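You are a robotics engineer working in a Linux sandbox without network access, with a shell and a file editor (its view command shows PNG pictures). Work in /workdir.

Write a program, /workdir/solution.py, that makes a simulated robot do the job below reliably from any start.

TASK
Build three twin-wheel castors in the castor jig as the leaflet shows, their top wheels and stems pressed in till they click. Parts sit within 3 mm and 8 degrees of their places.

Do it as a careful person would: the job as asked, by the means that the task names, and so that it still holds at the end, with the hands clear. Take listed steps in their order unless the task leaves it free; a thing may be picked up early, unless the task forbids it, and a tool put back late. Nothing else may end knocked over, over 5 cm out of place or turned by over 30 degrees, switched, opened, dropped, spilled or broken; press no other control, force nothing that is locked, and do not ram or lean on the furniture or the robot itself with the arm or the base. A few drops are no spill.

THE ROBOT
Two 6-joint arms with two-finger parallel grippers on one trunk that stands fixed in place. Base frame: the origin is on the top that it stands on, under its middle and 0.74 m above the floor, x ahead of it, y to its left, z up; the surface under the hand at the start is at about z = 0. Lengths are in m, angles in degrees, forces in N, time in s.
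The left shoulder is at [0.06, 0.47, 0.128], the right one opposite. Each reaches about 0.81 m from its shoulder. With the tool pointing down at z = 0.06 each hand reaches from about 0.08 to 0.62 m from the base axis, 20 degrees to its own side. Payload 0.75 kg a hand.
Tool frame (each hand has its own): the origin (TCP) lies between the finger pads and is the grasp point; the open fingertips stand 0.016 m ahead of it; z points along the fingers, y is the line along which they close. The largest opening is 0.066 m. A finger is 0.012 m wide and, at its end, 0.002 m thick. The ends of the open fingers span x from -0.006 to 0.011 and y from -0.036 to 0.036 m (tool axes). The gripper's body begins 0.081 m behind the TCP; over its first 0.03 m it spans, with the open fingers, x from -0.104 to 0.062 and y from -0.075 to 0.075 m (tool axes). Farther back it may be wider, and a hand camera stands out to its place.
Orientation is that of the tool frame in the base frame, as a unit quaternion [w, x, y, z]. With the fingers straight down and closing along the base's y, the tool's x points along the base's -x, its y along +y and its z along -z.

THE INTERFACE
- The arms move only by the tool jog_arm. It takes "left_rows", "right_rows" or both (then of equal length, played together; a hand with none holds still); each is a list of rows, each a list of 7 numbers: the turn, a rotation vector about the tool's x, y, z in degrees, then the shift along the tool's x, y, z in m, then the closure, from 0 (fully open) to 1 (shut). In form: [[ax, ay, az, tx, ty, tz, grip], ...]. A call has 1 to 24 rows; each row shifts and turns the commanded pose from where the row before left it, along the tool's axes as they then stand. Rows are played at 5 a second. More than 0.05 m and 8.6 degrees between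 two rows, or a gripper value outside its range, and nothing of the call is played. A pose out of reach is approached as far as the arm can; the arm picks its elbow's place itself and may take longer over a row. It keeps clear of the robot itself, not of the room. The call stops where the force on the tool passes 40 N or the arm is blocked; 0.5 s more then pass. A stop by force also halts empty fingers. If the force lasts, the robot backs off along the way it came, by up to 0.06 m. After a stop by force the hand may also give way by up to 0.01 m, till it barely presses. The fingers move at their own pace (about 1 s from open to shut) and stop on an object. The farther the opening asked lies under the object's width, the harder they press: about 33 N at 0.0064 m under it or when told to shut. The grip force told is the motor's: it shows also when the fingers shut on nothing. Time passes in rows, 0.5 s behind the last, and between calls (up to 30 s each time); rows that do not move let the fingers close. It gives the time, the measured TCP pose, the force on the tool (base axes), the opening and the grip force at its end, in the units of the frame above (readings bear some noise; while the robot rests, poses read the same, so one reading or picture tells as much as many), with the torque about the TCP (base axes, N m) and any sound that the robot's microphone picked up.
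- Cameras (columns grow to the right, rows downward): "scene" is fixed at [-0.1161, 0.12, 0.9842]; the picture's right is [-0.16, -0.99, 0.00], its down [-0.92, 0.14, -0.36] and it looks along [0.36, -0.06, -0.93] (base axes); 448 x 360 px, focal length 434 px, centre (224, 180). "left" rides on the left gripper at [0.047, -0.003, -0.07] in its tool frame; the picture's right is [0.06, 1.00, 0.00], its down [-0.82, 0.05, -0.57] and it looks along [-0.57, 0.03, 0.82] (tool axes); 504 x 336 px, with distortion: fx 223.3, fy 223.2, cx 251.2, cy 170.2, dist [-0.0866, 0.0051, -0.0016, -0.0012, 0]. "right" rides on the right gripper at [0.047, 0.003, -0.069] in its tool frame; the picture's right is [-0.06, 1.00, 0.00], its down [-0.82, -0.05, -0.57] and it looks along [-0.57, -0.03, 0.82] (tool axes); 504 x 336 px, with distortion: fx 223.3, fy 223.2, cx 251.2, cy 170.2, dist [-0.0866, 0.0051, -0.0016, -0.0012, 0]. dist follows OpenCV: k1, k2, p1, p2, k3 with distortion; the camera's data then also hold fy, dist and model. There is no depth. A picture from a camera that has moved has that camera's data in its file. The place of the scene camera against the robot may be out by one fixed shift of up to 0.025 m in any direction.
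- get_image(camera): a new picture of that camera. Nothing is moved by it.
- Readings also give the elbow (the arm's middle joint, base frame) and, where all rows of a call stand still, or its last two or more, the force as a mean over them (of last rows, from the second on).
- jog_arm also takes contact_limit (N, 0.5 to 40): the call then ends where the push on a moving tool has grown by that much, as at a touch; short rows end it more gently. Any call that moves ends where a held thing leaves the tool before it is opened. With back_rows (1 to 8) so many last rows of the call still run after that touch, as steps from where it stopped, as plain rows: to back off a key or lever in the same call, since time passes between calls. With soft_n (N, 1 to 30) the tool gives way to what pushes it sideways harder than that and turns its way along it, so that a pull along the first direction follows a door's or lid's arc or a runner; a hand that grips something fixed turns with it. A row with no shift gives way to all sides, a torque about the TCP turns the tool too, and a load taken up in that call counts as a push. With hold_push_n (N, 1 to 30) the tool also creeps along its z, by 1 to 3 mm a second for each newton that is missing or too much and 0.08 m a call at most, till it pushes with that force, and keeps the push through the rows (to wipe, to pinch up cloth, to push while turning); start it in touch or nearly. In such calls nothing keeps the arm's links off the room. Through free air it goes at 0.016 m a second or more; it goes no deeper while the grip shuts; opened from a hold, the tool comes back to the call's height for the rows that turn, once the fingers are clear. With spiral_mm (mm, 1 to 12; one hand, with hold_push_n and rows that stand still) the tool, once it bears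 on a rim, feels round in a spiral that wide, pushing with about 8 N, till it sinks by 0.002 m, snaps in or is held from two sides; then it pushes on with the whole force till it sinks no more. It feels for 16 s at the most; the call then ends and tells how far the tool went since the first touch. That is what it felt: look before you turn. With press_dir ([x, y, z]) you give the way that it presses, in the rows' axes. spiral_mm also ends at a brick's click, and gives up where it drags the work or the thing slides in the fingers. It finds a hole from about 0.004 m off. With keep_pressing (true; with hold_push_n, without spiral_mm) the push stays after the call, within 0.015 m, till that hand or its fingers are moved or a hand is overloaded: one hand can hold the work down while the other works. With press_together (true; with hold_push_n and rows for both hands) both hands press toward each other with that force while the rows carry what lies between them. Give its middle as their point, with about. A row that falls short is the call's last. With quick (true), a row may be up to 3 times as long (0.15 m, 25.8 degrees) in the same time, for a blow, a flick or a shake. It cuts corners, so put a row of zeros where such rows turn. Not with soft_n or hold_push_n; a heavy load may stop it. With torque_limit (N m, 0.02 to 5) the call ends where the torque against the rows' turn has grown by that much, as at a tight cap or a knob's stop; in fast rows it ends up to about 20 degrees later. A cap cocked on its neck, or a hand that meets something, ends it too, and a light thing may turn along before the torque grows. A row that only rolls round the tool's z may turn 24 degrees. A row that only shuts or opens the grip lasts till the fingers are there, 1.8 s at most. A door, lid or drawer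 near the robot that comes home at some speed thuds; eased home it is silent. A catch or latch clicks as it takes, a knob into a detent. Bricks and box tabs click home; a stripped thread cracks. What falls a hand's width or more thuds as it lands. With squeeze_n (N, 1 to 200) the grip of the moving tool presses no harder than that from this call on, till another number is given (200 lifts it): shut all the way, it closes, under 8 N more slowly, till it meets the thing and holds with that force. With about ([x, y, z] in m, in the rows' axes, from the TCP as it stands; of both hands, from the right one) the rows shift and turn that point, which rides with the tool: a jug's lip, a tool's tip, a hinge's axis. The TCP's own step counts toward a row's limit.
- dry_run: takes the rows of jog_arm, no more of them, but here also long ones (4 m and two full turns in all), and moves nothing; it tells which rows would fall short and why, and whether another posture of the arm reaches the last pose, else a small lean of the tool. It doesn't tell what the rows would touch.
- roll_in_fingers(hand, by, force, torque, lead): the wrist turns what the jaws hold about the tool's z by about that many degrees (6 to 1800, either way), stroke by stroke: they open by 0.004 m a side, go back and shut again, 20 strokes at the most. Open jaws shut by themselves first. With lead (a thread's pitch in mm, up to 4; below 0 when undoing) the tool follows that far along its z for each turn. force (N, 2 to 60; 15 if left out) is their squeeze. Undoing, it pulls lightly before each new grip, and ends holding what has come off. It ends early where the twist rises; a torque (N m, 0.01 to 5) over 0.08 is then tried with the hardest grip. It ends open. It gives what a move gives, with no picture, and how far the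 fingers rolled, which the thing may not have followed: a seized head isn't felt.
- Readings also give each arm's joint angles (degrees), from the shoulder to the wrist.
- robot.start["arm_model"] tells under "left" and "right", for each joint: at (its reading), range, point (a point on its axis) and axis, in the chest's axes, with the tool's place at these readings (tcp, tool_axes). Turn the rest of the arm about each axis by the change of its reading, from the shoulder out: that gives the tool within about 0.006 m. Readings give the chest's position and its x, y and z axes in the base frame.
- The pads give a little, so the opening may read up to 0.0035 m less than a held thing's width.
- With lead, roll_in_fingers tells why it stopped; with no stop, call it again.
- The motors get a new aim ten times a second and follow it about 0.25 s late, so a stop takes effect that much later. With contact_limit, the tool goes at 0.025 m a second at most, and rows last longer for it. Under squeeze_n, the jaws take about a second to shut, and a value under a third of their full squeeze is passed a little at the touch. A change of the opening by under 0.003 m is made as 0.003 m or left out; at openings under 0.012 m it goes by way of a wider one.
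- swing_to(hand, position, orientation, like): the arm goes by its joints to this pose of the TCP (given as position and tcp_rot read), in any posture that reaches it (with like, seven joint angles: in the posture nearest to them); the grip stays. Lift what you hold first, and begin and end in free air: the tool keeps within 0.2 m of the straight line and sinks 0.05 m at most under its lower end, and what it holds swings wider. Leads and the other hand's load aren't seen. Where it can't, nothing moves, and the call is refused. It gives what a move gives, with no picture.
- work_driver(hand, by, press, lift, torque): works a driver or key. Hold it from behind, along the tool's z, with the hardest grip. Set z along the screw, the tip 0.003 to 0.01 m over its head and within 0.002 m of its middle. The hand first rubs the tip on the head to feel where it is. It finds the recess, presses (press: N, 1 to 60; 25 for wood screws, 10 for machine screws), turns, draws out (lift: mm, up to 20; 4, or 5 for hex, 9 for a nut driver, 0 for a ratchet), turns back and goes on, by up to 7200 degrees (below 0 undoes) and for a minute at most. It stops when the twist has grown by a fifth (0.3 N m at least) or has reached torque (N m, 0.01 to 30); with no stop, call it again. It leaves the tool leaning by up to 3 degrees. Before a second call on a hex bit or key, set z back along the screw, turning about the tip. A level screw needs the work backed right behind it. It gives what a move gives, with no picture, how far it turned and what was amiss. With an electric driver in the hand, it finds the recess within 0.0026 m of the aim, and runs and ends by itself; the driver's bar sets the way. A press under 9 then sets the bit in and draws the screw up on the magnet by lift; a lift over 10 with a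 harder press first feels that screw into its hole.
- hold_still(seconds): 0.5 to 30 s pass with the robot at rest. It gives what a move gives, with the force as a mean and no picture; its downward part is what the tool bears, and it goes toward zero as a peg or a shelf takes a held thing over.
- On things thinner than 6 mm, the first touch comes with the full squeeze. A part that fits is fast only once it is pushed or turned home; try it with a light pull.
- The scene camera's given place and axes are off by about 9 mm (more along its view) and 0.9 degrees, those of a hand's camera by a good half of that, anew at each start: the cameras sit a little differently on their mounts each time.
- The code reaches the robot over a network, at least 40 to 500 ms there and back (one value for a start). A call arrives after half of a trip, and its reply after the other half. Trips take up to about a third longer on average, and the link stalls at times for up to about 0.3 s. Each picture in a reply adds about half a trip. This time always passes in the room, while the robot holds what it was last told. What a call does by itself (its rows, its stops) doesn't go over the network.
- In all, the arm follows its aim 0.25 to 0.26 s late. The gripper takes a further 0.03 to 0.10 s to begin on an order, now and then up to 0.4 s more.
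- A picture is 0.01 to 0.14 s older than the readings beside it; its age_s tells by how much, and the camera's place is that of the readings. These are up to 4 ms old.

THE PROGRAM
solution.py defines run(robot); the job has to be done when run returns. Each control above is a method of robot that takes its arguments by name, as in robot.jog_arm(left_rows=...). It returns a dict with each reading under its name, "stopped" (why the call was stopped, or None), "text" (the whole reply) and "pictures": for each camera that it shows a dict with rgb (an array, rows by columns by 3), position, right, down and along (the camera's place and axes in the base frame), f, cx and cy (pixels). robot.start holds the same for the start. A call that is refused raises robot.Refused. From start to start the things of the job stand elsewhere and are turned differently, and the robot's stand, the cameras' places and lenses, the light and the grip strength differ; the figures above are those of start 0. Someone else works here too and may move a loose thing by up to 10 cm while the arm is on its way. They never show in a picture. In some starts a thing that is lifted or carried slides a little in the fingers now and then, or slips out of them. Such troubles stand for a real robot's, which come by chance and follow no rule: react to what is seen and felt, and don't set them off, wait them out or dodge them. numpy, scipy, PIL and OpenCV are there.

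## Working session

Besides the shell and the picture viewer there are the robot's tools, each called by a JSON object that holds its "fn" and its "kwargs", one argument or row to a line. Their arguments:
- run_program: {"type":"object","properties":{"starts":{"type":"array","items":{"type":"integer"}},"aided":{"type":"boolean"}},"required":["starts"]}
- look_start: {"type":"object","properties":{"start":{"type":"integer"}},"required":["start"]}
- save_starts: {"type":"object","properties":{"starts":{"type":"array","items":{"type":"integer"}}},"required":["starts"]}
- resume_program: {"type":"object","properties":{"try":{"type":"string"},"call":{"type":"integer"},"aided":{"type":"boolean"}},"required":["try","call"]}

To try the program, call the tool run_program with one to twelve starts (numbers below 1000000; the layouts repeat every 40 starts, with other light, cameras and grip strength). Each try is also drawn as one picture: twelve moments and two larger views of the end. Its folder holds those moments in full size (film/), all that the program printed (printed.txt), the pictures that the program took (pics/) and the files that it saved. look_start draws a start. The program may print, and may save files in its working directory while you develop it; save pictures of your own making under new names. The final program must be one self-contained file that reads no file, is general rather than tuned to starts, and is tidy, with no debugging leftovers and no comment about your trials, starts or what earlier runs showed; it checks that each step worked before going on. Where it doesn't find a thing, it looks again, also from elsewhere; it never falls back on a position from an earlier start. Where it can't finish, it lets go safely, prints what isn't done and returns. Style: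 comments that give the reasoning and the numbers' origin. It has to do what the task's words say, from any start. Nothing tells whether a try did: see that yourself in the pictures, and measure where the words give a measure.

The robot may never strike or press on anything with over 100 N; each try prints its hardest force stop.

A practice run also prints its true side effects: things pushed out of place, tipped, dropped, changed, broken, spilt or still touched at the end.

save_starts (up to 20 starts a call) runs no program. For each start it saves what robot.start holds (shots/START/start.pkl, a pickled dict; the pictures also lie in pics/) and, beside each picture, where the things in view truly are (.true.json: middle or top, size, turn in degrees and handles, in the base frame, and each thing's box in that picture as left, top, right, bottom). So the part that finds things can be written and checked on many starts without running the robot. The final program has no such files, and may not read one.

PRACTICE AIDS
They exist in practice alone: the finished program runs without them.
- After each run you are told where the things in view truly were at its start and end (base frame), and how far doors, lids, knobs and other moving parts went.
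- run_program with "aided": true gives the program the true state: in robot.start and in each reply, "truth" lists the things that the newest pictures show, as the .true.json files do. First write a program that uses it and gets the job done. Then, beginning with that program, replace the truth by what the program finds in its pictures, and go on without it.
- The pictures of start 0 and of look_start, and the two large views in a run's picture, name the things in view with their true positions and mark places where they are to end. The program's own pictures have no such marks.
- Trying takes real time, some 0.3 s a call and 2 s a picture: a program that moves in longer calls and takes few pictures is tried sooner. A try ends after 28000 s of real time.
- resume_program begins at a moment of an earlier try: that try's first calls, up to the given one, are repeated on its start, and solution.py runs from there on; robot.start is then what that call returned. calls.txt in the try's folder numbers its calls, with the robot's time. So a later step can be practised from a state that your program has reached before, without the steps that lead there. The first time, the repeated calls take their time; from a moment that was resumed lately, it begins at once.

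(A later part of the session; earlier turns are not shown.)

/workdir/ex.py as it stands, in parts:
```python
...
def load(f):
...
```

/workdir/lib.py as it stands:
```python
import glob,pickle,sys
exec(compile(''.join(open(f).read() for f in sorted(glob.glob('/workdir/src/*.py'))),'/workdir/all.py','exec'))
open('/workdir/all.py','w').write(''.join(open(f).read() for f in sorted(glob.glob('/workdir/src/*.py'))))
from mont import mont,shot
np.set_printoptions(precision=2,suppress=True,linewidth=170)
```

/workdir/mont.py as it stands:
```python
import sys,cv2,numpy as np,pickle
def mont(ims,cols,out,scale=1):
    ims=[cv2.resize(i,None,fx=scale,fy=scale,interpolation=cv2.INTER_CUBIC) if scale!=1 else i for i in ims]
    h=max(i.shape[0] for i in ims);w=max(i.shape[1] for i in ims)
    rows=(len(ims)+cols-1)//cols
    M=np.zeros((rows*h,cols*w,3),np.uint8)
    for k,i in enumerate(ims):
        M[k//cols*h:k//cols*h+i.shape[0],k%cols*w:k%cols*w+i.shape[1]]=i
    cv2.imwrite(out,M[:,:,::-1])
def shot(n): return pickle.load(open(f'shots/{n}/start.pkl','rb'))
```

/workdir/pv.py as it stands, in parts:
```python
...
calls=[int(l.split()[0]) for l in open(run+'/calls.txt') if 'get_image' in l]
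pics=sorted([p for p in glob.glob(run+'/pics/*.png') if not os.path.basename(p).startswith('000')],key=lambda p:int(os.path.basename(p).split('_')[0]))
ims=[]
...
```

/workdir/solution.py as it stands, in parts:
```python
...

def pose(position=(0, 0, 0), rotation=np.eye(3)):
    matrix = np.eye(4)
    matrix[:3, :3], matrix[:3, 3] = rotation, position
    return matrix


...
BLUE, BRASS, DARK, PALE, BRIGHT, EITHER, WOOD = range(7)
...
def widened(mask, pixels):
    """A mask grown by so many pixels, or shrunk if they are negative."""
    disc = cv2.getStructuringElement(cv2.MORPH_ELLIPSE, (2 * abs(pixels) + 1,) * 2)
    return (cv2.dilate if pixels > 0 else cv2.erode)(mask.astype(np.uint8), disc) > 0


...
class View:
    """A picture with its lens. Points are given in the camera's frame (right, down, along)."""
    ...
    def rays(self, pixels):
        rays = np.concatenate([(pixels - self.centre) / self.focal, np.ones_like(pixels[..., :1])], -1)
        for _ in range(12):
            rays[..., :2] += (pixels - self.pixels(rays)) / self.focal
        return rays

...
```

```bash
cd /workdir && cat > bu.py <<'E'
from lib import *
import json,os
# per run and nest: the hand picture, nearest to that nest, with the biggest brass patch lying on blue
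rows=[]
for d in sorted(glob.glob('runs/041_*')+glob.glob('runs/042_*')):
    pics=sorted(glob.glob(d+'/pics/*.png'),key=lambda p:int(os.path.basename(p).split('_')[0]))
    cams=[json.load(open(p[:-4]+'.json')) for p in pics]
    found=[]
    for p,c in zip(pics,cams):
        if 'scene' in p or c['position'][2]>.2: continue
        rgb=cv2.imread(p)[:,:,::-1].copy();v=View(dict(c,rgb=rgb))
        n,lab,st,cen=cv2.connectedComponentsWithStats(np.uint8(v.materials==BRASS))
        for i in range(1,n):
            if st[i,4]<150 or abs(cen[i][0]-251)>70: continue
            m=lab==i;b=v.materials[widened(m,6)&~widened(m,3)]
            if (b==BLUE).mean()>.35:
                r=np.array([c['right'],c['down'],c['along']]).T@v.rays(cen[i]);P=np.array(c['position'])+r*(.035-c['position'][2])/r[2]
                found.append((P[1],p,cen[i],(b==BLUE).mean()))
    found.sort(key=lambda f:f[0]);groups=[]
    for f in found:
        if groups and f[0]-groups[-1][-1][0]<.035: groups[-1].append(f)
        else: groups.append([f])
    print(d,[round(float(np.median([f[0] for f in g])),3) for g in groups])
    ims=[]
    for g in groups[:3]:
        _,p,c,_=max(g,key=lambda f:f[3]);im=cv2.resize(cv2.getRectSubPix(cv2.imread(p),(110,110),tuple(map(float,c))),(120,120))[:,:,::-1].copy();ims.append(im)
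    ims+=[np.zeros((120,120,3),np.uint8)]*(3-len(ims));im=np.pad(np.hstack(ims),((0,6),(0,10),(0,0)));cv2.putText(im,d[-4:],(2,14),0,.5,(255,255,0),2);rows.append(im)
mont(rows,4,'v/a.png')
pics=sorted(glob.glob('runs/042_start2001/pics/*.png'),key=lambda p:int(os.path.basename(p).split('_')[0]))[-3:]
mont([cv2.resize(cv2.imread(p)[10:210,130:380,::-1],None,fx=2,fy=2,interpolation=cv2.INTER_CUBIC) for p in pics],3,'v/b.png')
E
python bu.py; cat runs/04[12]_*/printed.txt | sort | uniq -c; for d in runs/04[12]_*; do cmp -s $d/solution.py solution.py || echo differs $d; done; grep -n -E "open\(|pickle|truth|imwrite|^import|^from" solution.py; sed -n 1,25p solution.py; grep -n "print(" solution.py
```

```text
runs/041_start1024 [0.061, 0.146]
runs/041_start1025 [-0.136, -0.06, 0.018]
runs/041_start1026 [-0.095, -0.008, 0.079]
runs/041_start1027 [-0.085, -0.004, 0.082]
runs/041_start1028 [-0.179, -0.096, -0.015]
runs/041_start1029 [-0.153, -0.064, 0.023]
runs/041_start1030 [-0.131, -0.046, 0.043]
runs/041_start1031 [-0.197, -0.113, -0.008]
runs/041_start1032 [-0.036, 0.05, 0.136]
runs/041_start1033 [-0.125, -0.059, 0.029]
runs/041_start1034 [-0.195, -0.096, -0.013]
runs/041_start1035 [-0.172, -0.082, -0.01]
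runs/042_start1036 [0.009, 0.096, 0.184]
runs/042_start1037 [-0.174, -0.088, -0.022]
runs/042_start1038 [-0.126, -0.053, 0.034]
runs/042_start1039 [-0.185, -0.097, -0.01]
runs/042_start2000 [-0.101, -0.009, 0.055]
runs/042_start2001 [-0.045, 0.05, 0.126]
runs/042_start2002 [-0.18, -0.095, -0.005]
runs/042_start2003 [-0.082, 0.009, 0.095]
runs/042_start2004 [0.018, 0.102, 0.188]
runs/042_start2005 [-0.081, 0.003, 0.09]
runs/042_start2006 [-0.157, -0.064, 0.025]
runs/042_start2008 [-0.141, 0.022]
      1 Setback: no axle wheel can be taken where it lies.
      3 Setback: the axle wheel is not where it was.
      2 Setback: the stem has slipped from the fingers.
      2 Setback: the stem has to be taken another way.
      1 Setback: the stem is not where it was.
      1 Setback: the top wheel is not where it was.
      3 Setback: the yoke has shifted in the fingers.
      1 Setback: the yoke is not where it was.
11:import contextlib
12:import itertools
14:import cv2
15:import numpy as np
16:from scipy.ndimage import gaussian_filter1d
17:from scipy.spatial import ConvexHull
18:from scipy.spatial.transform import Rotation
"""Builds three twin-wheel castors in the jig, in the leaflet's order: the axle wheels, the bushes, the yokes,
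the top wheels (pressed till they click) and the stems (pressed till they click).

The arms' readings are off by millimetres and degrees, while the parts have about a millimetre of play. So
the parts' known shapes are laid on the edges in the hand cameras' pictures, and one Kalman filter learns from
them both where the things are and how each arm errs. A held part and its seat show in the same picture, so
what is left of the arm's error cancels. Each step is checked (by the opening, the depth reached, the click and
a picture), and the next one is chosen from what is then known, which also takes care of moved or dropped parts.
"""

import contextlib
import itertools

import cv2
import numpy as np
from scipy.ndimage import gaussian_filter1d
from scipy.spatial import ConvexHull
from scipy.spatial.transform import Rotation

MM = 0.001
DEG = np.pi / 180
X, Y, Z = np.eye(3)


# ---------------------------------------------------------------------------------------------
1756:                print(f"Setback: {setback}.")
1795:                print(f"Setback: {setback}.")
1797:            print("Not done: all three castors.")
1799:            print(f"Not done: the {kind.name} of the {castor.name} castor.")
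1874:            print(f"Setback: {setback}.")
2107:        print(f"Giving up: {trouble}.")
```

View /workdir/v/a.png

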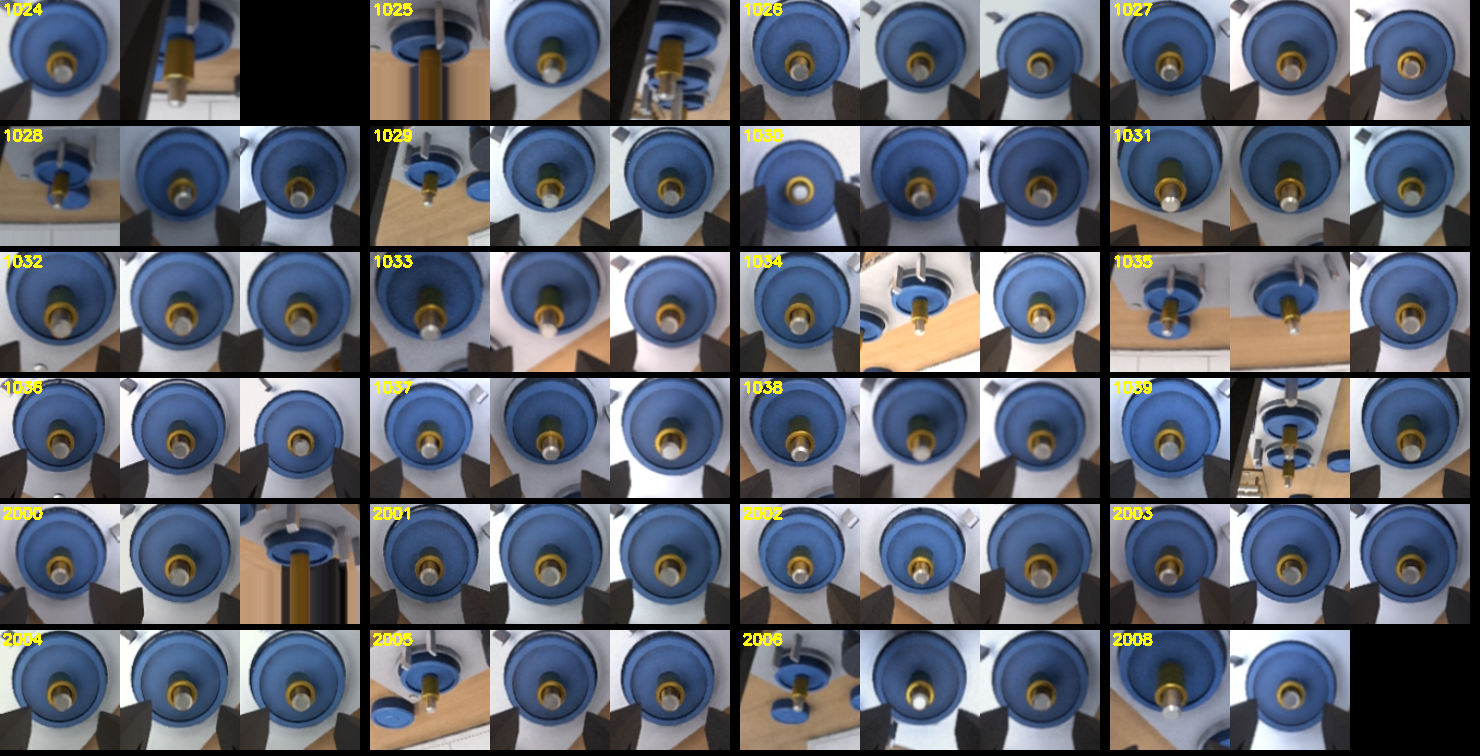

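View /workdir/v/b.png

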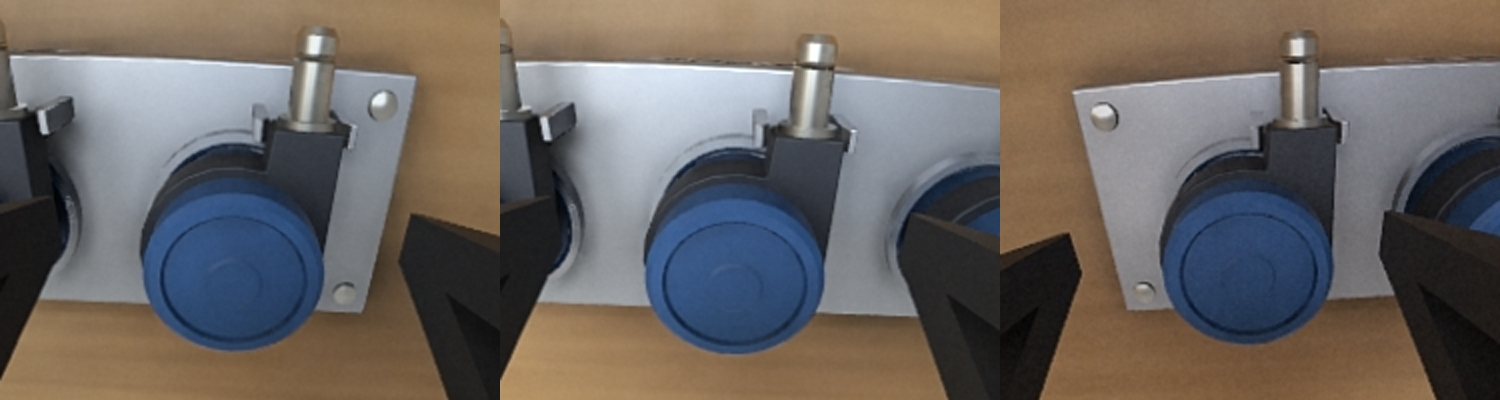

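```bash
cd /workdir && cat > bu2.py <<'E'
from lib import *
import json,os
ims=[]
for d,nest in (('runs/041_start1024',(.256,-.035,.035)),('runs/042_start2008',(.256,-.05,.035))):
    pics=sorted(glob.glob(d+'/pics/*.png'),key=lambda p:int(os.path.basename(p).split('_')[0]));row=[]
    for p in pics:
        c=json.load(open(p[:-4]+'.json'))
        if 'scene' in p: continue
        q=np.array([c['right'],c['down'],c['along']])@(np.array(nest)-c['position'])
        if 0<q[2]<.19 and abs(q[0])<.03 and abs(q[1])<.04:
            im=cv2.imread(p)[40:240,150:350,::-1].copy();cv2.putText(im,d[-4:]+' '+os.path.basename(p)[:-4],(2,14),0,.5,(255,255,0),2);row.append(im)
    ims+=(row+[np.zeros((200,200,3),np.uint8)]*14)[:14]
mont(ims,7,'v/a.png')
E
python bu2.py
```

```text
(no output)
```

View /workdir/v/a.png

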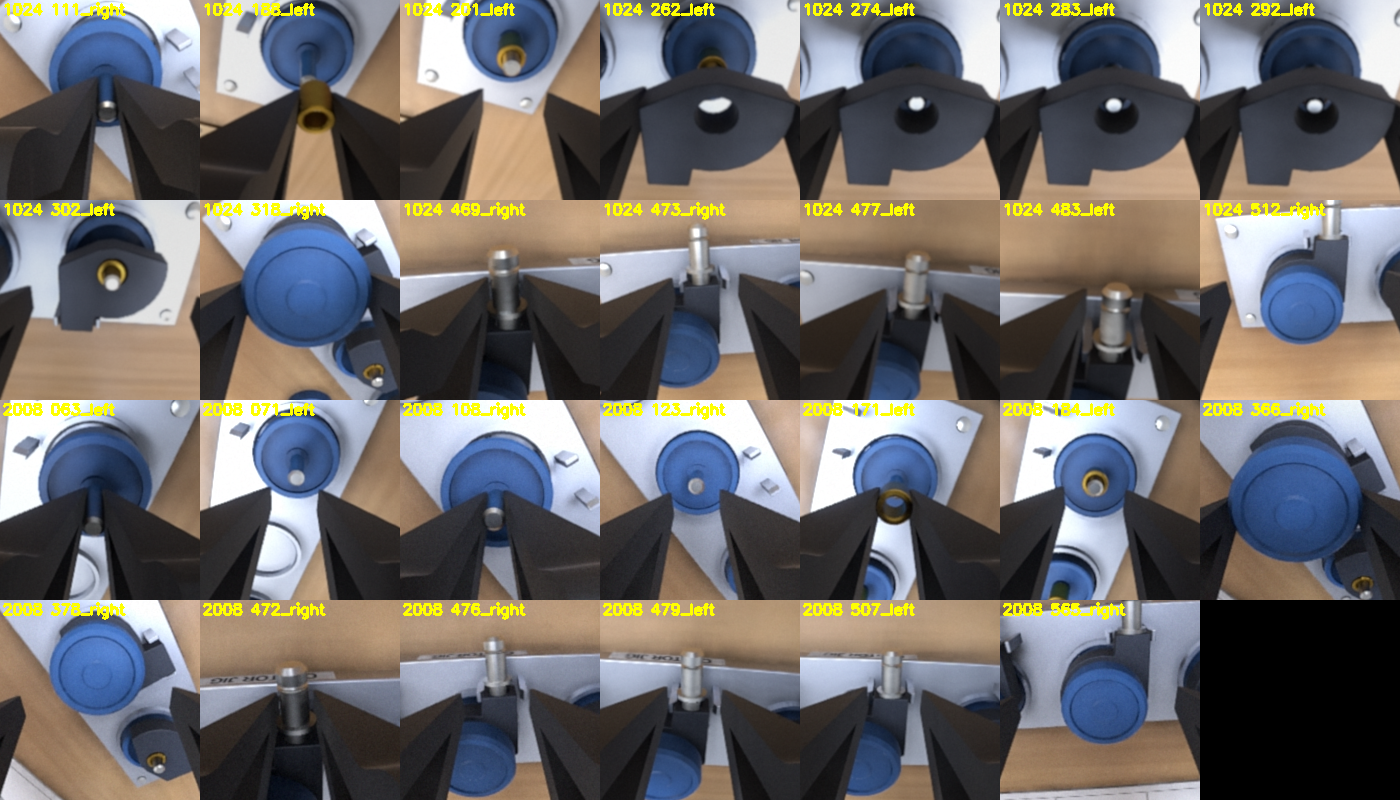

